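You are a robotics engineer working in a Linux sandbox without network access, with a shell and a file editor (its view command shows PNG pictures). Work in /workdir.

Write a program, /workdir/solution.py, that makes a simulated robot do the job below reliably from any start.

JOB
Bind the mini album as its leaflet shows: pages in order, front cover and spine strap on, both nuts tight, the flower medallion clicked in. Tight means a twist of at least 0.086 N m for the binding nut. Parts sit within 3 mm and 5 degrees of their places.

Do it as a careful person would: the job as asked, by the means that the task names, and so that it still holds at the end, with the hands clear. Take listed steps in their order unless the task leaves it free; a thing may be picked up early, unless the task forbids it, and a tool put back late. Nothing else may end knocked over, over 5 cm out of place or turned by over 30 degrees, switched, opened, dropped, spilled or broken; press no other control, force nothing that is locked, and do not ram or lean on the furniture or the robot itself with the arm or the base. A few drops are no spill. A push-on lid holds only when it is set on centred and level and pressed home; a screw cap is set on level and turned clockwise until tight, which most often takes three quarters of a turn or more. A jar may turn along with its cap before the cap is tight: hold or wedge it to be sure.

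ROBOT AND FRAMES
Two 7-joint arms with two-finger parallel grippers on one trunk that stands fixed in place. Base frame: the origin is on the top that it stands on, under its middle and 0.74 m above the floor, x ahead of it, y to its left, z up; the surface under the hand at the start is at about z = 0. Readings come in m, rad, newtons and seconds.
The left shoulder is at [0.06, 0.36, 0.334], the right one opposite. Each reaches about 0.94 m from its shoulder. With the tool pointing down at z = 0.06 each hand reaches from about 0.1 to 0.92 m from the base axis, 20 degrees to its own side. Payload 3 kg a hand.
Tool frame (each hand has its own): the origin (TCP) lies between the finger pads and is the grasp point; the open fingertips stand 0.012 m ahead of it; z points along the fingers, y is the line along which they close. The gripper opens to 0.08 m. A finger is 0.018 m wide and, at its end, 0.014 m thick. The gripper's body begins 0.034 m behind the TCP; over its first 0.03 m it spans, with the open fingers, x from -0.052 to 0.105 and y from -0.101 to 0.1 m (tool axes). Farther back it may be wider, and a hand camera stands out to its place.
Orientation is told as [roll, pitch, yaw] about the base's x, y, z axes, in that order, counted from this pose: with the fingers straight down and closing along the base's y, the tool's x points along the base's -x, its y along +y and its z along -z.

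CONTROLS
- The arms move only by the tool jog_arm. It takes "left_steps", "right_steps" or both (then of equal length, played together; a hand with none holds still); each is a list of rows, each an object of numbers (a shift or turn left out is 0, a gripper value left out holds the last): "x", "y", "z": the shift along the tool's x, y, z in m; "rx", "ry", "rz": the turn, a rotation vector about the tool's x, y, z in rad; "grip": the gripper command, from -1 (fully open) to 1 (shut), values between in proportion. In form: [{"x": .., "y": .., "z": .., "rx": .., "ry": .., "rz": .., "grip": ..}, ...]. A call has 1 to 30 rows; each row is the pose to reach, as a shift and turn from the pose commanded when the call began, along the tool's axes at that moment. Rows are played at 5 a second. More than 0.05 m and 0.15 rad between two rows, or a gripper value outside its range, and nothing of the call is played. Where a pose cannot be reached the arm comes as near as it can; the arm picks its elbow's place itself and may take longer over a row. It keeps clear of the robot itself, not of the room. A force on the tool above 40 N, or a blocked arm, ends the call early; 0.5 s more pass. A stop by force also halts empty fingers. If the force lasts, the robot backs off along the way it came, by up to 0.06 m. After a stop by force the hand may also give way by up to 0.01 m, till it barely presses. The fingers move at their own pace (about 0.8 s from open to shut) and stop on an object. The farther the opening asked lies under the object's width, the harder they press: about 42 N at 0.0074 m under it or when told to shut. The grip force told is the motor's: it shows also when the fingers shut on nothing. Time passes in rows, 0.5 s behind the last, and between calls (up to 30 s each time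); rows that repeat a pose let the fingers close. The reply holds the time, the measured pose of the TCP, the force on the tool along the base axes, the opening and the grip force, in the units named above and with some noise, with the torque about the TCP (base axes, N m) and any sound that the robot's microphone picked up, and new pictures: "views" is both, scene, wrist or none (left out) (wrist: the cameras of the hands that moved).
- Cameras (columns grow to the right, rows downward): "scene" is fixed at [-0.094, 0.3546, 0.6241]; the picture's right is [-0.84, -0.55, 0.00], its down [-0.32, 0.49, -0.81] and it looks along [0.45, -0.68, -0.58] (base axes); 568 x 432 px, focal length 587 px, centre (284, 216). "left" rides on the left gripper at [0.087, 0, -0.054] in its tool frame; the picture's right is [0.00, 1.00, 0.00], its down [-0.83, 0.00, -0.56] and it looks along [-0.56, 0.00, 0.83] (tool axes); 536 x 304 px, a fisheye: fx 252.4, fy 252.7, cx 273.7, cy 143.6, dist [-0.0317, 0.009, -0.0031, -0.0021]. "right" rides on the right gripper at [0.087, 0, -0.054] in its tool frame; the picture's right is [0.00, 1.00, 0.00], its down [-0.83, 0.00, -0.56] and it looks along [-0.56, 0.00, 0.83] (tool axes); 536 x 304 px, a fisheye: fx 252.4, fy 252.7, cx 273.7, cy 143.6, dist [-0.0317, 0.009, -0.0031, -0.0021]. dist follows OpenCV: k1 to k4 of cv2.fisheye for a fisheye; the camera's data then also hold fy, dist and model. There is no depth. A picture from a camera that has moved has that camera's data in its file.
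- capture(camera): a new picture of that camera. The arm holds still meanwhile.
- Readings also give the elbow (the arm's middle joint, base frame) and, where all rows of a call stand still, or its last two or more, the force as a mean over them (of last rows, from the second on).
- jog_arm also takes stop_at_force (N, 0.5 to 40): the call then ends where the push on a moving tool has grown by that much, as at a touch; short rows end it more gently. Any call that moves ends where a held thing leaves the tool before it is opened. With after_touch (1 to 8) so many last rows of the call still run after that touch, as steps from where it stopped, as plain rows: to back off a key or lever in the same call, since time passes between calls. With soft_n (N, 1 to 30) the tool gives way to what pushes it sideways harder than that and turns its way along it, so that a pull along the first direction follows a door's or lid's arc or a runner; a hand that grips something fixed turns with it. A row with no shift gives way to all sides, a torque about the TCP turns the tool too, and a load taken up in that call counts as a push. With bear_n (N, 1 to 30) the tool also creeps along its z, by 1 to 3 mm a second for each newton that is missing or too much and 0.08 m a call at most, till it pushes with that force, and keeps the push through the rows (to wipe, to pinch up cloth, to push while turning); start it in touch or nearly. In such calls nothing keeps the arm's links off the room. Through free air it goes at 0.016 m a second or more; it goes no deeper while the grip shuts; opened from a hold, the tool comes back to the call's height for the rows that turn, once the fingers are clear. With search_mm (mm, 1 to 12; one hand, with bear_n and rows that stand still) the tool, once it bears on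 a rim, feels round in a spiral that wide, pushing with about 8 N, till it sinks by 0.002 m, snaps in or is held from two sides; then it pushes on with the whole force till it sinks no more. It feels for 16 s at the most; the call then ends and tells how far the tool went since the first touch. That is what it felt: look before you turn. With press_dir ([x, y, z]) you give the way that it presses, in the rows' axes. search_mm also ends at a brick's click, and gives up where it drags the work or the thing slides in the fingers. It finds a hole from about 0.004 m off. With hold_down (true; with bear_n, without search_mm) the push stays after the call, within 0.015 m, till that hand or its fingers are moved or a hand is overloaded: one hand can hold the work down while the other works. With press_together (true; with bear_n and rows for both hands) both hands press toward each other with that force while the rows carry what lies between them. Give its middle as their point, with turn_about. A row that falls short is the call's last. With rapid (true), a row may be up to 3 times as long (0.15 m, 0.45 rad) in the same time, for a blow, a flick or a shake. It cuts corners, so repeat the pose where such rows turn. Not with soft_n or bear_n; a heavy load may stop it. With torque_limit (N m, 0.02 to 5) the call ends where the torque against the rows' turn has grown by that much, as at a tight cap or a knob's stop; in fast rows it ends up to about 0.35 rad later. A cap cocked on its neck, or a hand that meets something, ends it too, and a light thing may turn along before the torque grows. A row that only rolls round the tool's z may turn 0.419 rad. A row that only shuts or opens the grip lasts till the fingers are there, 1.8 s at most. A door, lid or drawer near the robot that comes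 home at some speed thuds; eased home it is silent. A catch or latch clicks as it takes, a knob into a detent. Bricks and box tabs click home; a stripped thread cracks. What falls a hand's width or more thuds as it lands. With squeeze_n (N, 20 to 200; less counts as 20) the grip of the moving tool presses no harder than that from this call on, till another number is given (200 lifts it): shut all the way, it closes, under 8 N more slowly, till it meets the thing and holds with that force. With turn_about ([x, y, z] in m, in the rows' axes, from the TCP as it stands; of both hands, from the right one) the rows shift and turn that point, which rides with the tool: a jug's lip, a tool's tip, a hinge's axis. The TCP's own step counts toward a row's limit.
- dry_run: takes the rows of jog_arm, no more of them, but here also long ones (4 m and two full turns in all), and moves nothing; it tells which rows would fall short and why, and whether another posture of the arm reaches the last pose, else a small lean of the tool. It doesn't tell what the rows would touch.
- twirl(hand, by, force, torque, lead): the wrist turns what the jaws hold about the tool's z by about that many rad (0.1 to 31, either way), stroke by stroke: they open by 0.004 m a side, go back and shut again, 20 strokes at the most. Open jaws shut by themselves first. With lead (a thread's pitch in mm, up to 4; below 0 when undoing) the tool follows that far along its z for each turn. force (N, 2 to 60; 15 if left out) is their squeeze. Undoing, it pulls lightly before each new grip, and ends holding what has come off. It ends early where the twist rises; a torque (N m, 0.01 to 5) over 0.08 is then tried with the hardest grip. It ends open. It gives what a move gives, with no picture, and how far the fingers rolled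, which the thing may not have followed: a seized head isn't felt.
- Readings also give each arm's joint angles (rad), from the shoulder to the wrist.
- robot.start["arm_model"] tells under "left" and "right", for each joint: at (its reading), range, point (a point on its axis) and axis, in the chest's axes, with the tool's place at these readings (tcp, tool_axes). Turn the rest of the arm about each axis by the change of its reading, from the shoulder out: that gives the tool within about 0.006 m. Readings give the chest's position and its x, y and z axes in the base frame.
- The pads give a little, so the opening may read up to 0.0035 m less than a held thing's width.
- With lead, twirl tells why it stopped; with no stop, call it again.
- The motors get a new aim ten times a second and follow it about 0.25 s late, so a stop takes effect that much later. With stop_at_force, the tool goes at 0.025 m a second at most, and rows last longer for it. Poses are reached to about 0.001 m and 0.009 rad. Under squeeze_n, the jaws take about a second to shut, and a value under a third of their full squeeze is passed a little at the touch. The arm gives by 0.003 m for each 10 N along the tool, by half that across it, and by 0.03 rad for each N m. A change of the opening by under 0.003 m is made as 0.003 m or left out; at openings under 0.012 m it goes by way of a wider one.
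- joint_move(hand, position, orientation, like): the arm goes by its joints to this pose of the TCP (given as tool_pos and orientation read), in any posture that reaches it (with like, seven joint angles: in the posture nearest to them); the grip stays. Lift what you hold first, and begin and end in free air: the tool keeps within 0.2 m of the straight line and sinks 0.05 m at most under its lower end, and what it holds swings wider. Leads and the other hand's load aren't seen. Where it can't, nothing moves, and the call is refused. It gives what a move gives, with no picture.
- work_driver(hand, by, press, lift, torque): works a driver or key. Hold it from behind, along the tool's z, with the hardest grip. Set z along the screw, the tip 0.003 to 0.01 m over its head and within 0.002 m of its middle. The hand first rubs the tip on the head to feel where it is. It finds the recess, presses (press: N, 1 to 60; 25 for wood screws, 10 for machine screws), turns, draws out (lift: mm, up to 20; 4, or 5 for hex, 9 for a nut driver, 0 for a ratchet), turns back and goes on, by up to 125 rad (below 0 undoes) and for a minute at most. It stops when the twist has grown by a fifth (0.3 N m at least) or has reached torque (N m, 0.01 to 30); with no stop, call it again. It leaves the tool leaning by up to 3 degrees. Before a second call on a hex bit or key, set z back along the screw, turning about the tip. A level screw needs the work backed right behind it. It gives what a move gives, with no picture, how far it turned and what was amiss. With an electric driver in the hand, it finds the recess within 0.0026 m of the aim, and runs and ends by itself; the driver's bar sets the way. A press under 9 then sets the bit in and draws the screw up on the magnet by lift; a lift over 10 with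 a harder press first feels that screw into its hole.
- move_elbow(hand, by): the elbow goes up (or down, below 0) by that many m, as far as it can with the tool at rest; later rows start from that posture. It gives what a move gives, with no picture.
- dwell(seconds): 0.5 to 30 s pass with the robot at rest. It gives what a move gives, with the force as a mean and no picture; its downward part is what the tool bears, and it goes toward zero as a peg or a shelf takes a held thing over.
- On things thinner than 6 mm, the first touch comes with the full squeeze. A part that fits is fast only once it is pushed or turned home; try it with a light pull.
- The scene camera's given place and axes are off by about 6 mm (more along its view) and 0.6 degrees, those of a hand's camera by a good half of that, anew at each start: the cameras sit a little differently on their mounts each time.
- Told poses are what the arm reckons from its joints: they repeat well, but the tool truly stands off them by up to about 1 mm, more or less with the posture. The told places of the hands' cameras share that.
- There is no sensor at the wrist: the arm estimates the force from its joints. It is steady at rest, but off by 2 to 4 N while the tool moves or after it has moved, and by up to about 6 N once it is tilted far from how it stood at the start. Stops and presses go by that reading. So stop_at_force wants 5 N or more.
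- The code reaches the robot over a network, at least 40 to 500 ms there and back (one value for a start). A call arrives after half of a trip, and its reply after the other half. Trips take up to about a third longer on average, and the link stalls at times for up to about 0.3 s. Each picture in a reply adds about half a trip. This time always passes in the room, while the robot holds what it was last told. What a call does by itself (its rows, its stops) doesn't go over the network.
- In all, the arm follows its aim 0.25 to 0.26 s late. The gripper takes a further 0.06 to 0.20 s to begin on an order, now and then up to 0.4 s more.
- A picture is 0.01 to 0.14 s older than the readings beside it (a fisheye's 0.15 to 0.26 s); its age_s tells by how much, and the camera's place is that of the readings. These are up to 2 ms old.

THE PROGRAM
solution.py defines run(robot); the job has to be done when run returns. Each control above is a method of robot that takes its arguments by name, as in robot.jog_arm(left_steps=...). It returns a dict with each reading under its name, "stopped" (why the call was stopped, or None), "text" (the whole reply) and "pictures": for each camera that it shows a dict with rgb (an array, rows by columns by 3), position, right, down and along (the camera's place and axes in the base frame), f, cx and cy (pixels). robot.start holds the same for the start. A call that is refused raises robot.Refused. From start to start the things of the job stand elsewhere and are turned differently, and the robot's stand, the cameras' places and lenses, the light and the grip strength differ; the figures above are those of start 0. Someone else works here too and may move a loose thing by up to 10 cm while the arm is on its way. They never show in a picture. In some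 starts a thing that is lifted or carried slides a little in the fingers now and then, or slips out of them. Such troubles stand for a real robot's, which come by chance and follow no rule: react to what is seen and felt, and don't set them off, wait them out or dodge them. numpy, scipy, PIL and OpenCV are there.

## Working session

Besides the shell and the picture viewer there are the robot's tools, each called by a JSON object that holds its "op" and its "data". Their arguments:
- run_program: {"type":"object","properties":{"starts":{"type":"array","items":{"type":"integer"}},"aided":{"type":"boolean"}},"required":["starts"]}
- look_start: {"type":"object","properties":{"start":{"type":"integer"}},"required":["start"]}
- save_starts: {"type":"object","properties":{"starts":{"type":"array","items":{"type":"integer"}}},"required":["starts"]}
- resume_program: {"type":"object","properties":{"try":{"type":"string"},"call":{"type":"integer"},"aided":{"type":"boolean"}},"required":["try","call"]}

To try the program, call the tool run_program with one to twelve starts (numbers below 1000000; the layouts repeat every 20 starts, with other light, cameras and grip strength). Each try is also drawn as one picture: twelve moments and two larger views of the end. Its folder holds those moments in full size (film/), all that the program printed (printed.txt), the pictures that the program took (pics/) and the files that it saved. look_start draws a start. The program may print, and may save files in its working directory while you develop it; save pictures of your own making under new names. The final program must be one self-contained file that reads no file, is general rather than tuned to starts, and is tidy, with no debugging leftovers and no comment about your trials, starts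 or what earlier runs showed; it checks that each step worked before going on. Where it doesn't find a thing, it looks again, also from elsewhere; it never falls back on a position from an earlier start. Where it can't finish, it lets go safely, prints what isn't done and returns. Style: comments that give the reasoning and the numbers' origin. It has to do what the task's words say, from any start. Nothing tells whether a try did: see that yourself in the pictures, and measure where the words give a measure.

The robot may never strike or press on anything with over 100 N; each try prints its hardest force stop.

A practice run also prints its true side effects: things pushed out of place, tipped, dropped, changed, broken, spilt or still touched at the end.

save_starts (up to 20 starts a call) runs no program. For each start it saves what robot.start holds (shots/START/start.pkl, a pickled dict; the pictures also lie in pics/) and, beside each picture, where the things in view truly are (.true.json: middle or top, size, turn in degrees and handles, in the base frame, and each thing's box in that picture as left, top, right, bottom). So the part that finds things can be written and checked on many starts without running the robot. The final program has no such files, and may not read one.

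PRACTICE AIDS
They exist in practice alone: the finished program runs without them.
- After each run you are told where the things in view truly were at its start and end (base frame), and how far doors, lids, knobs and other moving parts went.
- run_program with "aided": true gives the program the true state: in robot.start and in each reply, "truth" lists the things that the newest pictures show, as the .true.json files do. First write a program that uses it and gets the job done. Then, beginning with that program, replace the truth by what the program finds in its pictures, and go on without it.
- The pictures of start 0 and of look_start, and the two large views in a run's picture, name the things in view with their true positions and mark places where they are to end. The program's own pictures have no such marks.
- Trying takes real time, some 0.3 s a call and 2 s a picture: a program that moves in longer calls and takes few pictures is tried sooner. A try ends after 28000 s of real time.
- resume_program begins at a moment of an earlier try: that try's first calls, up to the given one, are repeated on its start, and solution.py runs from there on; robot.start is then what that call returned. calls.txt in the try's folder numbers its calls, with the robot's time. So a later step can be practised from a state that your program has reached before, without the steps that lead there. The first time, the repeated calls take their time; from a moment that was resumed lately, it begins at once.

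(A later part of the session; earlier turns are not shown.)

{"op": "run_program", "data": {"starts": [400,401,403,405,406,408,410,411,415,417], "aided": true}}

```text
start 400: the program ran to its end; ended at 1477 s after 1099 calls; force stops 0; side effects: none; picture: runs/056_start400/film.png
truly, at the start (base frame, m): album back cover middle [0.261, -0.221, 0.012], turned 97.0 degrees; album page middle [0.434, -0.427, 0.017], turned -88.0 degrees; album page middle [0.425, -0.075, 0.017], turned -88.0 degrees; album page middle [0.432, -0.339, 0.017], turned -88.0 degrees; album page middle [0.427, -0.163, 0.017], turned -88.0 degrees; album front cover middle [0.429, -0.251, 0.018], turned -88.0 degrees; spine strap middle [0.203, -0.059, 0.021], turned -65.0 degrees; binding nut middle [0.224, -0.385, 0.014], turned 112.0 degrees; binding nut middle [0.225, -0.431, 0.014], turned 112.0 degrees; flower medallion middle [0.224, -0.105, 0.02], turned -65.0 degrees; album leaflet middle [0.617, -0.204, 0.133], turned -90.0 degrees; nut board middle [0.233, -0.408, 0.004], turned -68.0 degrees; brush glue middle [0.445, 0.07, 0.068], turned -90.0 degrees; page board middle [0.429, -0.251, 0.008], turned -88.0 degrees; inked core middle [0.38, 0.07, 0.02], turned -90.0 degrees; navy card back middle [0.452, 0.14, 0.019], turned -90.0 degrees
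truly, at the end (base frame, m): album back cover middle [0.279, -0.222, 0.012], turned 99.0 degrees; album page middle [0.28, -0.222, 0.004], turned 99.0 degrees; album page middle [0.279, -0.222, 0.007], turned 99.0 degrees; album page middle [0.279, -0.221, 0.009], turned 99.0 degrees; album page middle [0.28, -0.222, 0.012], turned 99.0 degrees; album front cover middle [0.279, -0.221, 0.014], turned 99.0 degrees; spine strap middle [0.248, -0.144, 0.005], turned 101.0 degrees; binding nut middle [0.224, -0.385, 0.014], turned 112.0 degrees; binding nut middle [0.225, -0.431, 0.014], turned 112.0 degrees; flower medallion middle [0.224, -0.104, 0.02], turned -65.0 degrees; trim board middle [0.214, -0.082, 0.008], turned -65.0 degrees; page board middle [0.43, -0.255, 0.008], turned -88.0 degrees; glass cabochon middle [0.3, 0.07, 0.018], turned -90.0 degrees; inked core middle [0.38, 0.07, 0.02], turned -90.0 degrees; nut board middle [0.233, -0.408, 0.004], turned -68.0 degrees; right layer board middle [0.375, 0.105, 0.022], turned -90.0 degrees

start 401: the program ran to its end; ended at 460 s after 341 calls; force stops 0; side effects: none; picture: runs/056_start401/film.png
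truly, at the start (base frame, m): album back cover middle [0.266, -0.117, 0.012], turned 78.0 degrees; album page middle [0.438, -0.301, 0.017], turned -88.0 degrees; album page middle [0.429, 0.051, 0.017], turned -88.0 degrees; album page middle [0.436, -0.213, 0.017], turned -88.0 degrees; album page middle [0.431, -0.037, 0.017], turned -88.0 degrees; album front cover middle [0.434, -0.125, 0.018], turned -88.0 degrees; spine strap middle [0.234, 0.051, 0.021], turned -83.0 degrees; binding nut middle [0.178, -0.249, 0.014], turned 83.0 degrees; binding nut middle [0.208, -0.284, 0.014], turned 105.0 degrees; flower medallion middle [0.241, 0.001, 0.02], turned -83.0 degrees; brush glue middle [0.445, 0.17, 0.068], turned -90.0 degrees; album leaflet middle [0.625, -0.049, 0.133], turned -92.0 degrees; navy card back middle [0.452, 0.24, 0.019], turned -90.0 degrees; inked core middle [0.38, 0.17, 0.02], turned -90.0 degrees; right layer board middle [0.375, 0.205, 0.022], turned -90.0 degrees; picture disc middle [0.38, 0.24, 0.019], turned -90.0 degrees
truly, at the end (base frame, m): album back cover middle [0.266, -0.117, 0.012], turned 78.0 degrees; album page middle [0.428, -0.288, 0.017], turned -89.0 degrees; album page middle [0.429, 0.05, 0.017], turned -88.0 degrees; album page middle [0.437, -0.213, 0.017], turned -87.0 degrees; album page middle [0.432, -0.038, 0.017], turned -88.0 degrees; album front cover middle [0.434, -0.125, 0.018], turned -88.0 degrees; spine strap middle [0.234, 0.051, 0.021], turned -83.0 degrees; binding nut middle [0.178, -0.249, 0.014], turned 83.0 degrees; binding nut middle [0.208, -0.284, 0.014], turned 105.0 degrees; flower medallion middle [0.241, 0.001, 0.02], turned -83.0 degrees; page board middle [0.434, -0.125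, 0.008], turned -88.0 degrees; nut board middle [0.201, -0.26, 0.004], turned -75.0 degrees; album leaflet middle [0.625, -0.049, 0.133], turned -92.0 degrees; trim board middle [0.238, 0.025, 0.008], turned -83.0 degrees

start 403: the program ran to its end; ended at 3425 s after 2559 calls; force stops 1, the hardest at 48 N; side effects: none; picture: runs/056_start403/film.png
truly, at the start (base frame, m): album back cover middle [0.271, -0.089, 0.012], turned -114.0 degrees; album page middle [0.436, -0.304, 0.017], turned -90.0 degrees; album page middle [0.434, 0.048, 0.017], turned -90.0 degrees; album page middle [0.436, -0.216, 0.017], turned -90.0 degrees; album page middle [0.435, -0.04, 0.017], turned -90.0 degrees; album front cover middle [0.435, -0.128, 0.018], turned -90.0 degrees; spine strap middle [0.303, 0.081, 0.021], turned -97.0 degrees; binding nut middle [0.273, -0.221, 0.014], turned 94.0 degrees; binding nut middle [0.284, -0.286, 0.014], turned -11.0 degrees; flower medallion middle [0.297, 0.031, 0.02], turned -97.0 degrees; album leaflet middle [0.604, -0.168, 0.133], turned -92.0 degrees; brush glue middle [0.445, 0.17, 0.068], turned -90.0 degrees; navy card back middle [0.452, 0.24, 0.019], turned -90.0 degrees; charm leaflet middle [0.634, 0.41, 0.133], turned -90.0 degrees; inked core middle [0.38, 0.17, 0.02], turned -90.0 degrees; right layer board middle [0.375, 0.205, 0.022], turned -90.0 degrees
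truly, at the end (base frame, m): album back cover middle [0.285, -0.08, 0.012], turned -89.0 degrees; album page middle [0.285, -0.08, 0.004], turned -89.0 degrees; album page middle [0.285, -0.08, 0.007], turned -89.0 degrees; album page middle [0.286, -0.08, 0.009], turned -89.0 degrees; album page middle [0.286, -0.08, 0.012], turned -89.0 degrees; album front cover middle [0.286, -0.081, 0.014], turned -89.0 degrees; spine strap middle [0.282, -0.039, 0.005], turned -90.0 degrees; binding nut middle [0.253, -0.06, 0.028], turned -135.0 degrees; binding nut middle [0.37, -0.058, 0.008], turned -46.0 degrees; flower medallion middle [0.286, -0.089, 0.02], turned 159.0 degrees; trim board middle [0.3, 0.055, 0.008], turned -97.0 degrees; page board middle [0.435, -0.128, 0.008], turned -90.0 degrees; nut board middle [0.275, -0.245, 0.004], turned -86.0 degrees; glass cabochon middle [0.3, 0.17, 0.018], turned -90.0 degrees; inked core middle [0.38, 0.17, 0.02], turned -90.0 degrees; brush glue middle [0.445, 0.172, 0.068], turned -92.0 degrees

start 405: the program ran to its end; ended at 920 s after 811 calls; force stops 0; side effects: none; picture: runs/056_start405/film.png
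truly, at the start (base frame, m): album back cover middle [0.189, -0.06, 0.012], turned -102.0 degrees; album page middle [0.329, -0.326, 0.017], turned -88.0 degrees; album page middle [0.314, 0.026, 0.017], turned -88.0 degrees; album page middle [0.325, -0.238, 0.017], turned -88.0 degrees; album page middle [0.318, -0.062, 0.017], turned -88.0 degrees; album front cover middle [0.321, -0.15, 0.018], turned -88.0 degrees; spine strap middle [0.134, 0.087, 0.021], turned -93.0 degrees; flower medallion middle [0.132, 0.037, 0.02], turned -93.0 degrees; album leaflet middle [0.511, -0.019, 0.133], turned -93.0 degrees; brush glue middle [0.345, 0.22, 0.068], turned -90.0 degrees; navy card back middle [0.352, 0.29, 0.019], turned -90.0 degrees; page board middle [0.321, -0.15, 0.008], turned -88.0 degrees; inked core middle [0.28, 0.22, 0.02], turned -90.0 degrees; right layer board middle [0.275, 0.255, 0.022], turned -90.0 degrees
truly, at the end (base frame, m): album back cover middle [0.189, -0.06, 0.012], turned -98.0 degrees; album page middle [0.189, -0.06, 0.004], turned -98.0 degrees; album page middle [0.189, -0.06, 0.007], turned -98.0 degrees; album page middle [0.189, -0.06, 0.009], turned -98.0 degrees; album page middle [0.188, -0.061, 0.012], turned -98.0 degrees; album front cover middle [0.189, -0.061, 0.014], turned -98.0 degrees; spine strap middle [0.182, 0.001, 0.005], turned 85.0 degrees; binding nut middle [0.108, -0.16, 0.014], turned 84.0 degrees; binding nut middle [0.097, -0.195, 0.014], turned -125.0 degrees; flower medallion middle [0.131, 0.038, 0.02], turned -93.0 degrees; trim board middle [0.133, 0.062, 0.008], turned -93.0 degrees; nut board middle [0.106, -0.185, 0.004], turned -96.0 degrees; page board middle [0.322, -0.149, 0.008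], turned -88.0 degrees; glass cabochon middle [0.2, 0.22, 0.018], turned -90.0 degrees; inked core middle [0.28, 0.22, 0.02], turned -90.0 degrees; brush glue middle [0.345, 0.22, 0.068], turned -90.0 degrees

start 406: the program ran to its end; ended at 1225 s after 881 calls; force stops 0; side effects: none; picture: runs/056_start406/film.png
truly, at the start (base frame, m): album back cover middle [0.201, -0.082, 0.012], turned -61.0 degrees; album page middle [0.387, -0.286, 0.017], turned -88.0 degrees; album page middle [0.376, 0.065, 0.017], turned -88.0 degrees; album page middle [0.384, -0.198, 0.017], turned -88.0 degrees; album page middle [0.379, -0.023, 0.017], turned -88.0 degrees; album front cover middle [0.381, -0.11, 0.018], turned -88.0 degrees; spine strap middle [0.222, 0.081, 0.021], turned -100.0 degrees; binding nut middle [0.21, -0.232, 0.014], turned 66.0 degrees; binding nut middle [0.19, -0.278, 0.014], turned 66.0 degrees; flower medallion middle [0.213, 0.032, 0.02], turned -100.0 degrees; album leaflet middle [0.57, -0.042, 0.133], turned -87.0 degrees; brush glue middle [0.395, 0.22, 0.068], turned -90.0 degrees; navy card back middle [0.402, 0.29, 0.019], turned -90.0 degrees; inked core middle [0.33, 0.22, 0.02], turned -90.0 degrees; right layer board middle [0.325, 0.255, 0.022], turned -90.0 degrees; picture disc middle [0.33, 0.29, 0.019], turned -90.0 degrees
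truly, at the end (base frame, m): album back cover middle [0.199, -0.081, 0.012], turned -59.0 degrees; album page middle [0.199, -0.082, 0.004], turned -59.0 degrees; album page middle [0.198, -0.082, 0.007], turned -59.0 degrees; album page middle [0.199, -0.082, 0.009], turned -59.0 degrees; album page middle [0.198, -0.082, 0.011], turned -59.0 degrees; album front cover middle [0.198, -0.082, 0.014], turned -59.0 degrees; spine strap middle [0.188, -0.063, 0.02], turned -59.0 degrees; binding nut middle [0.16, -0.08, 0.028], turned 81.0 degrees; binding nut middle [0.215, -0.047, 0.028], turned 53.0 degrees; flower medallion middle [0.202, -0.089, 0.02], turned -128.0 degrees; trim board middle [0.217, 0.055, 0.008], turned -100.0 degrees; nut board middle [0.2, -0.255, 0.004], turned -114.0 degrees; page board middle [0.381, -0.11, 0.008], turned -88.0 degrees; glass cabochon middle [0.25, 0.22, 0.018], turned -90.0 degrees; inked core middle [0.33, 0.22, 0.02], turned -90.0 degrees; album leaflet middle [0.57, -0.042, 0.133], turned -87.0 degrees

start 408: the program ran to its end; ended at 1649 s after 1485 calls; force stops 0; side effects: none; picture: runs/056_start408/film.png
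truly, at the start (base frame, m): album back cover middle [0.24, -0.078, 0.012], turned -82.0 degrees; album page middle [0.379, -0.328, 0.017], turned -87.0 degrees; album page middle [0.361, 0.024, 0.017], turned -87.0 degrees; album page middle [0.374, -0.24, 0.017], turned -87.0 degrees; album page middle [0.366, -0.064, 0.017], turned -87.0 degrees; album front cover middle [0.37, -0.152, 0.018], turned -87.0 degrees; spine strap middle [0.199, 0.094, 0.021], turned -93.0 degrees; flower medallion middle [0.197, 0.044, 0.02], turned -93.0 degrees; album leaflet middle [0.565, -0.138, 0.133], turned -86.0 degrees; brush glue middle [0.395, 0.22, 0.068], turned -90.0 degrees; page board middle [0.37, -0.152, 0.008], turned -87.0 degrees; navy card back middle [0.402, 0.29, 0.019], turned -90.0 degrees; inked core middle [0.33, 0.22, 0.02], turned -90.0 degrees; charm leaflet middle [0.584, 0.46, 0.133], turned -90.0 degrees; right layer board middle [0.325, 0.255, 0.022], turned -90.0 degrees
truly, at the end (base frame, m): album back cover middle [0.24, -0.081, 0.012], turned -83.0 degrees; album page middle [0.239, -0.082, 0.004], turned -83.0 degrees; album page middle [0.239, -0.082, 0.007], turned -84.0 degrees; album page middle [0.239, -0.081, 0.009], turned -83.0 degrees; album page middle [0.24, -0.081, 0.011], turned -83.0 degrees; album front cover middle [0.239, -0.081, 0.014], turned -83.0 degrees; spine strap middle [0.237, -0.061, 0.02], turned -83.0 degrees; binding nut middle [0.269, -0.057, 0.028], turned 94.0 degrees; binding nut middle [0.205, -0.064, 0.028], turned 13.0 degrees; flower medallion middle [0.242, -0.095, 0.022], turned -168.0 degrees; page board middle [0.371, -0.16, 0.008], turned -87.0 degrees; nut board middle [0.131, -0.21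, 0.004], turned -92.0 degrees; trim board middle [0.2, 0.068, 0.008], turned -92.0 degrees; album leaflet middle [0.565, -0.138, 0.133], turned -86.0 degrees; glass cabochon middle [0.25, 0.22, 0.018], turned -90.0 degrees; inked core middle [0.33, 0.22, 0.02], turned -90.0 degrees
FAILED ll_over if part is STRAP else self.tip_over)(found[0], part)
    ~~~~~~~~~~~~~~~~~~~~~~~~~~~~~~~~~~~~~~~~~~~~~~~~~~~~^^^^^^^^^^^^^^^^
  File "solution.py", line 1503, in tip_over
    hand.let_go(hand.load.seat)
                ^^^^^^^^^^^^^^
AttributeError: 'NoneType' object has no attribute 'seat'

start 410: the program ran to its end; ended at 2360 s after 1580 calls; force stops 0; side effects: none; picture: runs/056_start410/film.png
truly, at the start (base frame, m): album back cover middle [0.259, -0.169, 0.012], turned -88.0 degrees; album page middle [0.409, -0.333, 0.017], turned -90.0 degrees; album page middle [0.409, 0.019, 0.017], turned -90.0 degrees; album page middle [0.409, -0.245, 0.017], turned -90.0 degrees; album page middle [0.409, -0.069, 0.017], turned -90.0 degrees; album front cover middle [0.409, -0.157, 0.018], turned -90.0 degrees; spine strap middle [0.263, -0.023, 0.021], turned -69.0 degrees; binding nut middle [0.214, -0.291, 0.014], turned 121.0 degrees; binding nut middle [0.24, -0.334, 0.014], turned 121.0 degrees; flower medallion middle [0.281, -0.07, 0.02], turned -69.0 degrees; brush glue middle [0.445, 0.12, 0.068], turned -90.0 degrees; inked core middle [0.38, 0.12, 0.02], turned -90.0 degrees; navy card back middle [0.452, 0.19, 0.019], turned -90.0 degrees; right layer board middle [0.375, 0.155, 0.022], turned -90.0 degrees; album leaflet middle [0.609, -0.24, 0.133], turned -87.0 degrees; picture disc middle [0.38, 0.19, 0.019], turned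 -90.0 degrees
truly, at the end (base frame, m): album back cover middle [0.221, -0.168, 0.012], turned -95.0 degrees; album page middle [0.221, -0.169, 0.004], turned -95.0 degrees; album page middle [0.251, -0.183, 0.007], turned -93.0 degrees; album page middle [0.409, -0.245, 0.017], turned -90.0 degrees; album page middle [0.409, -0.069, 0.017], turned -90.0 degrees; album front cover middle [0.409, -0.157, 0.018], turned -90.0 degrees; spine strap middle [0.263, -0.023, 0.021], turned -69.0 degrees; binding nut middle [0.215, -0.292, 0.014], turned 121.0 degrees; binding nut middle [0.241, -0.335, 0.014], turned 121.0 degrees; flower medallion middle [0.281, -0.07, 0.02], turned -69.0 degrees; nut board middle [0.228, -0.313, 0.004], turned -59.0 degrees; trim board middle [0.272, -0.048, 0.008], turned -69.0 degrees; page board middle [0.409, -0.157, 0.008], turned -90.0 degrees; glass cabochon middle [0.3, 0.12, 0.018], turned -90.0 degrees; inked core middle [0.38, 0.12, 0.02], turned -90.0 degrees; album leaflet middle [0.609, -0.24, 0.133], turned -87.0 degrees

start 411: the program ran to its end; ended at 1376 s after 997 calls; force stops 0; side effects: none; picture: runs/056_start411/film.png
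truly, at the start (base frame, m): album back cover middle [0.187, -0.067, 0.012], turned -115.0 degrees; album page middle [0.36, -0.269, 0.017], turned -91.0 degrees; album page middle [0.368, 0.083, 0.017], turned -91.0 degrees; album page middle [0.362, -0.181, 0.017], turned -91.0 degrees; album page middle [0.366, -0.005, 0.017], turned -91.0 degrees; album front cover middle [0.364, -0.093, 0.018], turned -91.0 degrees; spine strap middle [0.165, 0.085, 0.021], turned -82.0 degrees; binding nut middle [0.168, -0.246, 0.014], turned -87.0 degrees; binding nut middle [0.195, -0.286, 0.014], turned 109.0 degrees; flower medallion middle [0.172, 0.035, 0.02], turned -82.0 degrees; brush glue middle [0.395, 0.22, 0.068], turned -90.0 degrees; album leaflet middle [0.558, -0.119, 0.133], turned -83.0 degrees; navy card back middle [0.402, 0.29, 0.019], turned -90.0 degrees; inked core middle [0.33, 0.22, 0.02], turned -90.0 degrees; right layer board middle [0.325, 0.255, 0.022], turned -90.0 degrees; picture disc middle [0.33, 0.29, 0.019], turned -90.0 degrees
truly, at the end (base frame, m): album back cover middle [0.183, -0.073, 0.012], turned -114.0 degrees; album page middle [0.183, -0.073, 0.004], turned -114.0 degrees; album page middle [0.183, -0.073, 0.007], turned -114.0 degrees; album page middle [0.183, -0.073, 0.009], turned -113.0 degrees; album page middle [0.183, -0.072, 0.012], turned -114.0 degrees; album front cover middle [0.183, -0.072, 0.014], turned -114.0 degrees; spine strap middle [0.176, -0.017, 0.005], turned 82.0 degrees; binding nut middle [0.168, -0.246, 0.014], turned -87.0 degrees; binding nut middle [0.195, -0.286, 0.014], turned 109.0 degrees; flower medallion middle [0.172, 0.035, 0.02], turned -83.0 degrees; trim board middle [0.169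, 0.059, 0.008], turned -82.0 degrees; page board middle [0.364, -0.093, 0.008], turned -91.0 degrees; glass cabochon middle [0.25, 0.22, 0.018], turned -90.0 degrees; nut board middle [0.186, -0.262, 0.004], turned -71.0 degrees; inked core middle [0.33, 0.22, 0.02], turned -90.0 degrees; right layer board middle [0.325, 0.255, 0.022], turned -90.0 degrees

start 415: the program ran to its end; ended at 597 s after 403 calls; force stops 0; side effects: none; picture: runs/056_start415/film.png
truly, at the start (base frame, m): album back cover middle [0.292, -0.173, 0.012], turned -95.0 degrees; album page middle [0.436, -0.34, 0.017], turned -90.0 degrees; album page middle [0.438, 0.012, 0.017], turned -90.0 degrees; album page middle [0.436, -0.252, 0.017], turned -90.0 degrees; album page middle [0.437, -0.076, 0.017], turned -90.0 degrees; album front cover middle [0.437, -0.164, 0.018], turned -90.0 degrees; spine strap middle [0.153, -0.031, 0.021], turned -86.0 degrees; binding nut middle [0.197, -0.255, 0.014], turned 109.0 degrees; binding nut middle [0.204, -0.305, 0.014], turned 39.0 degrees; flower medallion middle [0.166, -0.071, 0.018], turned 80.0 degrees; album leaflet middle [0.613, -0.113, 0.133], turned -86.0 degrees; brush glue middle [0.445, 0.17, 0.068], turned -90.0 degrees; page board middle [0.437, -0.164, 0.008], turned -90.0 degrees; nut board middle [0.213, -0.297, 0.004], turned -65.0 degrees; inked core middle [0.38, 0.17, 0.02], turned -90.0 degrees; navy card back middle [0.452, 0.24, 0.019], turned -90.0 degrees
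truly, at the end (base frame, m): album back cover middle [0.292, -0.173, 0.012], turned -95.0 degrees; album page middle [0.292, -0.173, 0.004], turned -95.0 degrees; album page middle [0.431, -0.006, 0.017], turned -90.0 degrees; album page middle [0.434, -0.253, 0.017], turned -89.0 degrees; album page middle [0.439, -0.082, 0.017], turned -92.0 degrees; album front cover middle [0.437, -0.165, 0.018], turned -90.0 degrees; spine strap middle [0.153, -0.031, 0.021], turned -86.0 degrees; binding nut middle [0.197, -0.255, 0.014], turned 109.0 degrees; binding nut middle [0.204, -0.305, 0.014], turned 39.0 degrees; flower medallion middle [0.166, -0.071, 0.018], turned 80.0 degrees; page board middle [0.437, -0.165, 0.008], turned -90.0 degrees; brush glue middle [0.445, 0.17, 0.068], turned -90.0 degrees; inked core middle [0.38, 0.17, 0.02], turned -90.0 degrees; album leaflet middle [0.613, -0.113, 0.133], turned -86.0 degrees; right layer board middle [0.375, 0.205, 0.022], turned -90.0 degrees; glass cabochon middle [0.3, 0.17, 0.018], turned -90.0 degrees

start 417: the program ran to its end; ended at 950 s after 844 calls; force stops 0; side effects: none; picture: runs/056_start417/film.png
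truly, at the start (base frame, m): album back cover middle [0.283, -0.132, 0.012], turned -89.0 degrees; album page middle [0.432, -0.336, 0.017], turned -87.0 degrees; album page middle [0.413, 0.016, 0.017], turned -87.0 degrees; album page middle [0.428, -0.248, 0.017], turned -87.0 degrees; album page middle [0.418, -0.072, 0.017], turned -87.0 degrees; album front cover middle [0.423, -0.16, 0.018], turned -87.0 degrees; spine strap middle [0.184, 0.007, 0.021], turned -104.0 degrees; binding nut middle [0.3, -0.224, 0.014], turned 78.0 degrees; binding nut middle [0.274, -0.268, 0.014], turned 78.0 degrees; flower medallion middle [0.172, -0.042, 0.02], turned -104.0 degrees; album leaflet middle [0.619, -0.149, 0.133], turned -86.0 degrees; brush glue middle [0.445, 0.17, 0.068], turned -90.0 degrees; page board middle [0.423, -0.16, 0.008], turned -87.0 degrees; nut board middle [0.279, -0.243, 0.004], turned -102.0 degrees; inked core middle [0.38, 0.17, 0.02], turned -90.0 degrees; navy card back middle [0.452, 0.24, 0.019], turned -90.0 degrees
truly, at the end (base frame, m): album back cover middle [0.284, -0.125, 0.012], turned -89.0 degrees; album page middle [0.284, -0.126, 0.004], turned -89.0 degrees; album page middle [0.283, -0.125, 0.007], turned -89.0 degrees; album page middle [0.284, -0.125, 0.009], turned -89.0 degrees; album page middle [0.283, -0.125, 0.011], turned -89.0 degrees; album front cover middle [0.284, -0.126, 0.014], turned -89.0 degrees; spine strap middle [0.284, -0.104, 0.02], turned -89.0 degrees; binding nut middle [0.251, -0.105, 0.028], turned 77.0 degrees; binding nut middle [0.315, -0.104, 0.028], turned 62.0 degrees; flower medallion middle [0.284, -0.134, 0.02], turned 36.0 degrees; nut board middle [0.279, -0.243, 0.004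], turned -102.0 degrees; page board middle [0.423, -0.16, 0.008], turned -87.0 degrees; trim board middle [0.178, -0.018, 0.008], turned -104.0 degrees; glass cabochon middle [0.3, 0.17, 0.018], turned -90.0 degrees; inked core middle [0.38, 0.17, 0.02], turned -90.0 degrees; album leaflet middle [0.619, -0.149, 0.133], turned -86.0 degrees
```

```bash
cd /workdir && cat dsum.py && python dsum.py 056 | cut -c1-260
```

```text
import glob,re,sys
S={'fallen over':'FLIP','room round the fallen':'FROOM','missed the fallen':'FMISS','the fingers have no room':'ROOM','the fingers missed':'MISS','not to be found':'LOST','album is not where':'ALB','beside its place':'BESIDE','does not find':'NOFIND','sticks on':'STICK','stopped on its way':'STOP','met something':'MET','slipped':'/','no way to':'NOWAY','does not reach':'NOREACH'}
for d in sorted(glob.glob('runs/%s_*'%sys.argv[1])):
    o=[]
    for l in open(d+'/log.txt'):
        if l.startswith('LANDED'):
            t=[x for x in eval(l[l.index('['):])]; t=max(t,key=lambda x:x[2]) if t else None
            o.append('\n   '+l.split()[1]+('(%d,z%d)'%(t[2],t[3][1]) if t else '(?)'))
        elif l.startswith('PRINT'): o.append(next((v for k,v in S.items() if k in l),l[6:70].strip()))
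        elif l.startswith(('drag','slide','turn_over','nudge')): o.append(l.split()[0]+('-' if 'False' in l else ''))
        elif l.startswith(('RESULT','Trace')): o.append(l.strip())
        elif 'passed its limit' in l: o.append('FORCE')
    print(d[5:],' '.join(o).replace('\n   ',' | '))
056_start400 slide  | red(0,z22) /  | green(12,z24) /  | yellow(0,z6) / ROOM slide ROOM  | purple(15,z29) /  | front(5,z16) /  | spine(110,z13) / FROOM slide FROOM FROOM FROOM FROOM FROOM FROOM FROOM FROOM FROOM FROOM FROOM FROOM FROOM FROOM RESULT spine strap
056_start401  | red(?) / ROOM ROOM ROOM ROOM ROOM ROOM ROOM ROOM ROOM ROOM ROOM ROOM ROOM ROOM ROOM RESULT red page FAILED
056_start403  | red(17,z32) /  | green(3,z28) /  | yellow(11,z22) / MISS  | purple(0,z6) / ROOM  | front(13,z29) /  | spine(0,z33) / FLIP FLIP MISS FLIP FLIP MISS FLIP MISS FLIP  | binding(90,z32) / FLIP BESIDE MET FORCE STOP FMISS LOST FMISS / FROOM FROOM FLI
056_start405  | red(19,z37) /  | green(3,z22) /  | yellow(17,z34) /  | purple(6,z28) /  | front(13,z31) /  | spine(180,z9) / ROOM MISS FROOM FROOM FROOM FROOM / MISS FROOM FROOM FROOM / MISS FROOM FROOM RESULT spine strap FAILED
056_start406  | red(?) /  | green(17,z35) / ROOM  | yellow(0,z19) /  | purple(17,z34) /  | front(11,z23) /  | spine(0,z33) /  | binding(0,z27) / ROOM  | binding(0,z34) /  | flower(0,z29) / ROOM
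056_start408  | red(0,z19) /  | green(0,z6) /  | yellow(0,z6) /  | purple(6,z23) / /  | front(2,z20) /  | spine(0,z33) /  | binding(0,z27) / drag- drag- drag- drag- drag- drag- STOP drag- drag- drag- drag STOP ROOM  | binding(0,z20) /  | flower(180,z13) / FROO
056_start410  | red(24,z29) / drag drag drag /  | green(22,z30) / drag- drag MISS MISS MISS MISS MISS MISS MISS MISS MISS MISS MISS MISS ROOM drag ROOM MISS RESULT green page FAILED
056_start411  | red(12,z23) /  | green(23,z30) / drag  | yellow(0,z6) /  | purple(16,z29) /  | front(3,z17) /  | spine(110,z13) / FROOM FROOM FROOM FROOM FROOM FROOM FROOM drag- ROOM FROOM FROOM FROOM FROOM FROOM FROOM FROOM RESULT spine strap FAILED
056_start415  | red(0,z21) /  | green(0,z19) / ROOM ROOM ROOM ROOM ROOM ROOM ROOM ROOM ROOM ROOM ROOM ROOM ROOM ROOM ROOM RESULT green page FAILED
056_start417  | red(22,z43) /  | green(4,z22) /  | yellow(19,z29) /  | purple(8,z26) /  | front(0,z16) /  | spine(0,z9) /  | binding(180,z27) / FLIP  | binding(0,z34) /  | flower(0,z13) /
```

```bash
cd /workdir && python dsum.py 056 | sed -n '3p;6p' | cut -c200-900; echo; grep -A42 LANDED runs/056_start401/log.txt | cut -c1-230 | head -44; echo; grep -A32 "LANDED green" runs/056_start415/log.txt | cut -c1-230 | head -34
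```

```text
FLIP BESIDE MET FORCE STOP FMISS LOST FMISS / FROOM FROOM FLIP  | binding(0,z27) /  | flower(0,z29) /
 drag STOP ROOM  | binding(0,z20) /  | flower(180,z13) / FROOM FROOM FROOM FROOM FROOM FROOM FROOM FROOM Traceback (most recent call last):

LANDED red page []
PRINT A step did not work out: the red page has slipped out of the fingers
  v015 t159 left [285.9, -116.1, 65.5, 2.0, -2.0, -4.0] q3 0.04 open 0.072 F [0.4, 0.9, 0.1] Mz 0.01 g 0.1
see_album True [266.2, -115.9, 2938.1] share 0.95 ('T', [266.0, -117.0, 12.0], 2932, 0, [0.0, 24.0])
  v016 t163 left [353.6, -225.0, 65.0, 19.0, 0.0, -2.0] q3 0.04 open 0.072 F [0.5, 1.1, -0.2] Mz 0.04 g 0.0
sight red page False
  v017 t167 left [352.1, -175.9, 65.2, 19.0, 0.0, -2.0] q3 0.03 open 0.072 F [-0.7, 1.7, -0.8] Mz 0.1 g 0.0
sight red page False
  v018 t172 left [354.1, -275.6, 65.0, 19.0, 0.0, -2.0] q3 0.02 open 0.072 F [0.3, 0.8, 0.4] Mz -0.12 g 0.0
sight red page [428.8, -287.7, 18.7, 17.0, -1.0, 0.6]
  v019 t178 left [424.7, -287.6, 65.7, 19.0, 0.0, -2.0] q3 0.01 open 0.072 F [0.6, -0.3, 0.7] Mz 0.05 g 0.1
sight red page [428.5, -287.6, 18.8, 18.3, -0.6, -0.7]
close_in red page ('left', [0.0, 0.0], [428.5, -287.6, 18.8, 18.3, 0.0, 0.0], ('T', [428.0, -288.0, 17.0], 17, 0, [16.0, 19.0]))
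  JOG False row 5 (left hand): the force on the tool changed by as much [424.9, -287.6, 25.0, 16.3, 0.0, 6.0] [424.6, -288.3, 30.3, 21.0, 3.0, 14.0] [0.1, 0.8, 0.2] []
PRINT A step did not work out: the fingers have no room round the red page
  v020 t193 left [286.5, -115.7, 64.7, 3.0, -4.0, -2.0] q3 0.02 open 0.072 F [-0.2, 0.3, 0.2] Mz 0.09 g 0.0
see_album True [266.3, -116.0, 2938.5] share 0.95 ('T', [266.0, -117.0, 12.0], 2932, 0, [0.0, 24.0])
  v021 t197 left [424.7, -287.5, 65.3, 12.0, 4.0, -5.0] q3 0.02 open 0.072 F [-1.0, 1.4, 0.4] Mz -0.12 g 0.2
sight red page [428.5, -287.7, 18.6, 17.9, 0.1, -1.3]
close_in red page ('left', [0.0, 0.0], [428.5, -287.7, 18.6, 17.9, 0.0, 0.0], ('T', [428.0, -288.0, 17.0], 17, 0, [16.0, 19.0]))
  JOG False row 5 (left hand): the force on the tool changed by as much [424.8, -287.9, 25.6, 17.5, 0.0, -0.0] [424.3, -288.3, 30.5, 25.0, -5.0, 7.0] [-0.3, 0.7, 2.2] []
PRINT A step did not work out: the fingers have no room round the red page
  v022 t212 left [287.2, -115.6, 64.5, -2.0, 2.0, -2.0] q3 0.04 open 0.072 F [0.5, -0.6, -0.1] Mz 0.02 g 0.1
see_album True [266.5, -116.2, 2939.7] share 0.95 ('T', [266.0, -117.0, 12.0], 2932, 0, [0.0, 24.0])
  v023 t216 left [424.6, -287.5, 65.3, 16.0, 0.0, -5.0] q3 0.03 open 0.072 F [-0.4, 1.4, -1.1] Mz 0.0 g 0.1
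sight red page [428.1, -287.7, 18.5, 18.0, 1.1, -1.3]
close_in red page ('left', [0.0, 0.0], [428.1, -287.7, 18.5, 18.0, 0.0, 0.0], ('T', [428.0, -288.0, 17.0], 17, 0, [16.0, 19.0]))
  JOG False row 5 (left hand): the force on the tool changed by as much [423.8, -288.0, 25.9, 23.9, -3.0, 5.0] [424.3, -287.8, 30.0, 25.0, -5.0, 16.0] [-0.5, -0.3, 1.3] []
PRINT A step did not work out: the fingers have no room round the red page
  v024 t231 left [287.1, -116.2, 64.6, 2.0, 4.0, -2.0] q3 0.04 open 0.072 F [-0.2, -0.5, 0.2] Mz 0.04 g 0.0
see_album True [266.3, -116.4, 2938.7] share 0.95 ('T', [266.0, -117.0, 12.0], 2932, 0, [0.0, 24.0])
  v025 t236 left [424.6, -287.4, 65.2, 19.0, 2.0, -4.0] q3 0.03 open 0.072 F [0.3, 0.5, 0.5] Mz 0.15 g 0.0
sight red page [428.5, -287.8, 18.4, 18.4, -1.3, -1.3]
close_in red page ('left', [0.0, 0.0], [428.5, -287.8, 18.4, 18.4, 0.0, 0.0], ('T', [428.0, -288.0, 17.0], 17, 0, [16.0, 19.0]))
  JOG False row 5 (left hand): the force on the tool changed by as much [423.9, -287.8, 24.6, 16.5, 1.0, 5.0] [424.4, -287.6, 30.1, 19.0, 2.0, 12.0] [0.1, 1.4, 1.0] []
PRINT A step did not work out: the fingers have no room round the red page
  v026 t250 left [286.6, -116.2, 64.4, -2.0, 4.0, -5.0] q3 0.05 open 0.072 F [-1.9, 1.3, 0.7] Mz 0.09 g 0.2
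see_album True [266.5, -116.3, 2938.4] share 0.97 ('T', [266.0, -117.0, 12.0], 2932, 0, [0.0, 24.0])
  v027 t255 left [424.9, -287.8, 65.1, 14.0, 2.0, -11.0] q3 0.04 open 0.072 F [-0.4, -0.5, -0.4] Mz 0.06 g 0.0
sight red page [428.7, -287.9, 18.3, 18.9, -5.1, 0.3]
close_in red page ('left', [0.0, 0.0], [428.7, -287.9, 18.3, 18.9, 0.0, 0.0], ('T', [428.0, -288.0, 17.0], 17, 0, [16.0, 19.0]))
  JOG False row 5 (left hand): the force on the tool changed by as much [423.9, -287.4, 25.0, 17.4, 2.0, 9.0] [424.5, -288.3, 30.6, 25.0, -3.0, 10.0] [0.5, 0.8, 1.5] []
PRINT A step did not work out: the fingers have no room round the red page

LANDED green page [([431.0, -6.0, 17.0], -90.0, 0, [16.0, 19.0]), ([437.0, -76.0, 17.0], -90.0, 0, [16.0, 19.0])]
PRINT A step did not work out: the green page has slipped out of the fingers
  v028 t278 left [312.3, -173.1, 65.1, 0.0, 3.0, 0.0] q3 0.04 open 0.0723 F [-0.5, -2.1, 0.6] Mz 0.0 g 0.0
see_album True [293.2, -173.0, -95.8] share 0.95 ('T', [292.0, -173.0, 12.0], -87, 0, [0.0, 24.0])
  v029 t282 left [400.5, -59.3, 65.0, -10.0, 2.0, 2.0] q3 0.02 open 0.0723 F [-3.0, -3.4, -0.2] Mz -0.02 g 0.0
sight green page [432.2, -6.0, 18.3, -10.3, -4.2, -1.9]
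  v030 t288 left [427.5, -6.1, 64.6, -10.0, 2.0, 2.0] q3 0.01 open 0.0723 F [-2.1, -2.5, -0.2] Mz -0.05 g 0.1
sight green page [432.0, -5.9, 18.3, -9.1, -1.9, -5.1]
close_in green page ('left', [0.0, 0.0], [432.0, -5.9, 18.3, -9.1, 0.0, 0.0], ('T', [431.0, -6.0, 17.0], 0, 0, [16.0, 19.0]))
  JOG False row 3 (left hand): the force on the tool changed by as much [428.1, -5.8, 25.5, -5.4, 1.0, 5.0] [428.1, -6.3, 30.7, -10.0, -2.0, -7.0] [-3.7, -2.7, -1.0] []
PRINT A step did not work out: the fingers have no room round the green page
  v031 t304 left [314.0, -173.5, 64.1, 4.0, 0.0, 4.0] q3 0.04 open 0.0723 F [-1.4, -2.7, 1.7] Mz 0.04 g 0.1
see_album True [293.2, -173.1, -96.0] share 0.93 ('T', [292.0, -173.0, 12.0], -87, 0, [0.0, 24.0])
  v032 t310 left [428.1, -5.9, 65.0, -7.0, -2.0, 7.0] q3 0.01 open 0.0723 F [-1.0, -3.8, -1.0] Mz -0.01 g 0.0
sight green page [431.9, -5.8, 18.0, -8.1, -3.5, -2.4]
close_in green page ('left', [0.0, 0.0], [431.9, -5.8, 18.0, -8.1, 0.0, 0.0], ('T', [431.0, -6.0, 17.0], 0, 0, [16.0, 19.0]))
  JOG False row 2 (left hand): the force on the tool changed by as much [427.9, -5.4, 30.1, -10.3, 2.0, -5.0] [428.3, -5.1, 30.9, -7.0, 0.0, -4.0] [-0.5, -2.2, -3.2] []
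PRINT A step did not work out: the fingers have no room round the green page
  v033 t324 left [312.6, -173.3, 64.9, -3.0, 0.0, 0.0] q3 0.06 open 0.0723 F [1.3, -3.3, -0.9] Mz 0.05 g 0.1
see_album True [293.1, -173.2, -95.6] share 0.90 ('T', [292.0, -173.0, 12.0], -87, 0, [0.0, 24.0])
  v034 t330 left [428.0, -6.3, 64.9, -3.0, 0.0, 0.0] q3 0.03 open 0.0723 F [-1.5, -2.1, -1.2] Mz -0.01 g 0.1
sight green page [432.3, -6.1, 17.9, -8.7, -4.7, -2.4]
close_in green page ('left', [0.0, 0.0], [432.3, -6.1, 17.9, -8.7, 0.0, 0.0], ('T', [431.0, -6.0, 17.0], 0, 0, [16.0, 19.0]))
  JOG False row 4 (left hand): the force on the tool changed by as much [428.6, -5.6, 24.4, -5.9, 0.0, 4.0] [428.7, -6.4, 30.4, -11.0, -2.0, -9.0] [-1.0, -0.8, 1.6] []
PRINT A step did not work out: the fingers have no room round the green page
  v035 t346 left [313.6, -173.2, 62.3, 2.0, 2.0, 16.0] q3 0.06 open 0.0723 F [-1.1, -2.0, -1.1] Mz -0.1 g 0.0
see_album True [293.4, -173.3, -95.6] share 0.93 ('T', [292.0, -173.0, 12.0], -87, 0, [0.0, 24.0])
  v036 t351 left [427.1, -6.2, 64.9, 0.0, 2.0, 14.0] q3 0.02 open 0.0723 F [-2.6, -2.5, 0.1] Mz 0.02 g 0.1
sight green page [432.1, -6.0, 18.0, -9.0, -2.8, -4.4]
close_in green page ('left', [0.0, 0.0], [432.1, -6.0, 18.0, -9.0, 0.0, 0.0], ('T', [431.0, -6.0, 17.0], 0, 0, [16.0, 19.0]))
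  JOG False row 2 (left hand): the force on the tool changed by as much [429.2, -6.8, 29.8, -9.1, -6.0, -19.0] [428.6, -6.1, 30.7, -9.0, -4.0, -5.0] [-3.2, -0.6, 1.7] []
PRINT A step did not work out: the fingers have no room round the green page
  v037 t366 left [313.8, -173.5, 64.7, 5.0, -3.0, 0.0] q3 0.07 open 0.0723 F [-1.0, -2.0, 0.8] Mz 0.03 g 0.0
```

```bash
cd /workdir && tail -n 45 runs/056_start408/log.txt | cut -c1-220; echo ======; grep -A40 "LANDED green" runs/056_start410/log.txt | cut -c1-220 | head -60
```

```text
  v254 t1621 left [259.4, -28.0, 64.8, -2040.0, -2.0, 0.0] q3 0.21 open 0.0399 F [0.7, -2.0, -0.4] Mz 0.09 g 0.0
sight fallen flower medallion [211.3, -4.7, 5.2, -731.0, 0.0, 0.0]
close_in fallen flower medallion ('left', [-1309.0, 0.0], [214.9, -2.6, 9.5, -731.0, 0.0, 0.0], ('T', [213.0, -2.0, 7.0], -2217, 180, [0.0, 13.0]))
  JOG True  [214.9, -2.6, 65.0, -2040.0, 0.0, 0.0] [215.2, -2.5, 65.0, -2040.0, -2.0, 0.0] [0.8, -1.6, 0.6] ['head pan, tilt: [-0.632, 1.04]']
  JOG True  [214.9, -2.6, 36.5, -2040.0, 0.0, 0.0] [214.8, -2.5, 36.5, -2040.0, -2.0, -2.0] [0.5, -0.9, 0.8] ['head pan, tilt: [-0.632, 1.04]']
  JOG True  [215.1, -2.7, 26.4, -2040.0, 2.0, 2.0] [216.0, -2.5, 26.2, -2040.0, -2.0, -2.0] [0.5, -1.0, 0.5] ['head pan, tilt: [-0.632, 1.04]']
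  JOG True  [214.0, -2.8, 21.7, -2040.0, 4.0, 4.0] [214.7, -2.6, 22.1, -2040.0, -2.0, 0.0] [0.9, -1.0, -0.1] ['head pan, tilt: [-0.632, 1.04]']
  JOG False row 4 (left hand): the force on the tool changed by as much [214.3, -2.8, 16.0, -2040.0, 6.0, 4.0] [214.6, -2.7, 20.4, -2042.0, 5.0, 0.0] [0.1, -0.4, 0.2] ['head pan, tilt: [-0.632, 1.04]']
  JOG True  [214.6, -2.7, 20.7, -2042.0, 5.0, 0.0] [214.7, -2.5, 20.5, -2042.0, 5.0, 0.0] [0.3, -0.7, 0.1] ['head pan, tilt: [-0.632, 1.04]']
  JOG True  [214.6, -2.7, 20.7, -2042.0, 5.0, 0.0] [214.6, -2.7, 20.6, -2038.0, 4.0, 5.0] [0.0, -0.9, 0.2] ['head pan, tilt: [-0.632, 1.04]']
shut [214.6, -2.7, 20.6, -2038.0, 4.0, 5.0] 0.0248 16.4 [0.0, -0.9, 0.2]
  JOG True  [214.6, -2.7, 32.7, -2042.0, 5.0, 0.0] [214.3, -2.7, 32.5, -2038.0, 4.0, 5.0] [0.7, -1.9, -0.2] ['head pan, tilt: [-0.632, 1.04]']
  JOG True  [214.6, -2.7, 65.0, -2042.0, 5.0, 0.0] [213.8, -2.4, 65.0, -2038.0, 6.0, 5.0] [1.0, -2.1, -1.4] ['head pan, tilt: [-0.632, 1.04]']
  JOG True  [231.2, -99.1, 65.0, -2042.0, 4.0, 0.0] [230.9, -99.0, 65.1, -2039.0, 4.0, 7.0] [0.4, -1.3, 0.0] ['head pan, tilt: [-0.632, 1.04]']
  v255 t1638 left [230.9, -98.8, 65.1, -2039.0, 3.0, 5.0] q3 0.22 open 0.0248 F [0.4, -1.3, -0.1] Mz 0.23 g 15.5
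see_album True [240.3, -81.6, 121.4] share 0.69 ('T', [240.0, -81.0, 12.0], 122, 0, [0.0, 24.0])
  JOG True  [242.0, -95.7, 73.4, -1187.6, 4.0, 5.0] [242.0, -95.1, 74.0, -1187.0, -1.0, 3.0] [1.2, -2.3, 0.9] ['head pan, tilt: [-0.632, 1.04]']
  JOG True  [242.0, -95.7, 50.4, -1187.6, 4.0, 5.0] [241.7, -95.0, 50.7, -1189.0, -1.0, 3.0] [0.4, -2.5, -0.3] ['head pan, tilt: [-0.632, 1.04]']
  JOG False row 2 (left hand): the held thing left the tool; the comman [242.4, -96.5, 40.2, -1186.2, 9.0, 7.0] [242.4, -96.0, 40.6, -1189.0, 2.0, 10.0] [-0.5, -2.1, 0.9] ['head pan, tilt: [-0.632, 1.04]']
  JOG True  [242.4, -96.0, 40.6, -1189.0, 2.0, 10.0] [242.3, -96.0, 40.5, -1189.0, 2.0, 10.0] [-0.5, -2.0, 1.0] ['head pan, tilt: [-0.632, 1.04]']
  JOG True  [242.4, -96.0, 52.6, -1189.0, 2.0, 10.0] [242.2, -96.0, 52.5, -1189.0, 2.0, 10.0] [0.8, -1.4, -0.7] ['head pan, tilt: [-0.632, 1.04]']
  JOG True  [242.4, -96.0, 65.0, -1189.0, 2.0, 10.0] [242.1, -95.6, 65.2, -1189.0, 2.0, 10.0] [1.5, -1.5, 0.3] ['head pan, tilt: [-0.632, 1.04]']
Traceback (most recent call last):
  File "solution.py", line 1910, in run
    try: _run(robot)
         ~~~~^^^^^^^
  File "solution.py", line 1904, in run
    step(STRAP,J.thread) and step(NUT,J.start_nut,count) and step(NUT,J.start_nut,count) and step(MEDALLION,J.start_medallion,J.click)
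                                                                                             ~~~~^^^^^^^^^^^^^^^^^^^^^^^^^^^^^^^^^^^^^
  File "solution.py", line 1898, in step
    try: J.put_in(part,pl,fasten); return True
         ~~~~~~~~^^^^^^^^^^^^^^^^
  File "solution.py", line 1792, in g
    r=f(self,*a,**k); log(name,*show(self,r,*a)); return r
  File "solution.py", line 1558, in put_in
    hand, grasp, pose = self.find(part)
                        ~~~~~~~~~^^^^^^
  File "solution.py", line 1370, in find
    (self.roll_over if part is STRAP else self.tip_over)(found[0], part)
    ~~~~~~~~~~~~~~~~~~~~~~~~~~~~~~~~~~~~~~~~~~~~~~~~~~~~^^^^^^^^^^^^^^^^
  File "solution.py", line 1503, in tip_over
    hand.let_go(hand.load.seat)
                ^^^^^^^^^^^^^^
AttributeError: 'NoneType' object has no attribute 'seat'

======
LANDED green page [([215.0, -173.0, 4.0], -89.0, 0, [3.0, 6.0]), ([247.0, -172.0, 18.0], -89.0, 22, [6.0, 30.0])]
PRINT A step did not work out: the green page has slipped out of the fingers
  v070 t628 left [235.6, -172.8, 65.3, 4.0, 2.0, -2.0] q3 -0.03 open 0.0721 F [1.7, 0.9, -2.3] Mz -0.14 g 0.0
see_album False [215.6, -173.3, 23.8] share 0.50 ('T', [216.0, -173.0, 12.0], 17, 0, [0.0, 24.0])
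  v071 t633 left [216.2, -173.1, 64.8, 4.0, 2.0, -2.0] q3 -0.03 open 0.0721 F [0.8, 0.2, -0.6] Mz -0.13 g 0.1
see_album True [215.7, -173.3, 21.4] share 0.53 ('T', [216.0, -173.0, 12.0], 17, 0, [0.0, 24.0])
  v072 t638 left [212.1, -173.3, 64.9, 21.0, 0.0, -2.0] q3 -0.03 open 0.0721 F [-1.2, 1.2, 0.1] Mz -0.15 g 0.2
sight green page [248.2, -172.8, 17.9, 21.2, -3.2, 382.1]
  v073 t645 left [248.5, -172.8, 69.7, 3.0, 3.0, 2.0] q3 -0.03 open 0.0044 F [0.9, 1.0, -1.1] Mz -0.17 g 0.1
sight green page False
drag green page [248.2, -172.8, 17.9, 21.2, -3.2, 382.1] False
close_in green page False
  v074 t652 left [211.3, -173.8, 64.8, 19.0, 3.0, 2.0] q3 -0.03 open 0.0722 F [0.9, 1.3, -1.0] Mz -0.01 g 0.1
sight green page [248.2, -173.2, 17.7, 21.3, -4.2, 382.2]
  v075 t658 left [248.6, -173.2, 68.9, 2.0, 5.0, 2.0] q3 -0.03 open 0.0048 F [0.3, 1.8, -0.6] Mz -0.17 g 0.1
sight green page [247.5, -173.0, 18.1, 22.1, -1.7, 381.9]
  JOG False row 8 (left hand): the force on the tool changed by as much [248.2, -173.2, 21.7, 0.0, 0.0, 0.0] [248.1, -173.9, 37.0, 2.0, 5.0, 2.0] [0.8, 2.0, 0.4] []
  JOG False  [258.5, -193.7, 37.0, 2.0, 5.0, 2.0] [258.8, -193.0, 19.9, 2.0, 3.0, 0.0] [-1.7, 5.1, 12.2] []
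drag green page [248.2, -173.2, 17.7, 21.3, -4.2, 382.2] [258.0, -192.8, 2.4, 22.1, 0.0, 0.0]
  v076 t675 left [253.7, -192.8, 64.8, 23.0, -2.0, 0.0] q3 -0.03 open 0.0719 F [-0.2, 0.5, -0.3] Mz -0.23 g 0.0
sight green page [252.7, -183.3, 7.5, 16.7, -3.9, -2.7]
close_in green page ('left', [0.0, 0.0], [252.7, -183.3, 7.5, 16.7, 0.0, 0.0], ('T', [252.0, -184.0, 7.0], 17, 0, [6.0, 8.0]))
shut [249.1, -183.6, 17.8, 16.0, -3.0, -2.0] 0.0619 18.9 [0.4, 0.4, 1.6]
PRINT A step did not work out: the fingers missed the green page
  v077 t704 left [236.0, -173.4, 64.2, 0.0, 0.0, 1.0] q3 -0.02 open 0.0719 F [1.8, 1.6, -0.8] Mz -0.23 g 0.0
see_album False [215.7, -173.3, 21.4] share 0.23 ('T', [217.0, -174.0, 12.0], 35, 0, [0.0, 24.0])
  v078 t709 left [215.4, -173.5, 64.2, 0.0, 0.0, 1.0] q3 -0.02 open 0.0719 F [2.0, 1.9, -0.6] Mz -0.1 g 0.1
see_album False [215.7, -173.3, 21.4] share 0.30 ('T', [217.0, -174.0, 12.0], 35, 0, [0.0, 24.0])
  v079 t714 left [235.5, -123.3, 64.2, 0.0, 0.0, 1.0] q3 -0.02 open 0.0719 F [0.7, 1.5, 0.6] Mz -0.01 g 0.1
see_album False [215.7, -173.3, 21.4] share 0.38 ('T', [217.0, -174.0, 12.0], 35, 0, [0.0, 24.0])
  SWING left [220.0, -120.0, 190.0, -2700.0, 200.0, 0.0] q3 0.155
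  v080 t723 left [219.7, -119.9, 189.7, -2703.0, 197.0, -3.0] q3 0.15 open 0.0799 F [1.9, 1.8, -0.4] Mz -0.19 g 0.2
see_album False [215.7, -173.3, 21.4] share 0.25 ('T', [217.0, -174.0, 12.0], 35, 0, [0.0, 24.0])
  SWING left [290.0, -150.0, 190.0, -1500.0, 200.0, 0.0] q3 0.021
  v081 t730 left [289.9, -150.0, 189.7, -1499.0, 201.0, 0.0] q3 0.02 open 0.0799 F [-1.1, 2.5, 0.2] Mz -0.33 g 0.1
see_album False [215.7, -173.3, 21.4] share 0.28 ('T', [217.0, -174.0, 12.0], 35, 0, [0.0, 24.0])
  SWING left [280.0, -100.0, 200.0, -0.0, 500.0, 0.0] q3 -0.049
  v082 t737 left [279.7, -99.7, 200.1, 0.0, 501.0, 0.0] q3 -0.05 open 0.0799 F [0.9, 1.3, -0.8] Mz -0.13 g 0.0
see_album False [215.7, -173.3, 21.4] share 0.30 ('T', [217.0, -174.0, 12.0], 35, 0, [0.0, 24.0])
  SWING left [290.0, -270.0, 200.0, 0.0, 500.0, 0.0] q3 0.026
  v083 t744 left [289.8, -270.4, 200.0, 0.0, 501.0, 0.0] q3 0.03 open 0.0799 F [0.4, 0.6, -2.0] Mz 0.07 g 0.0
```

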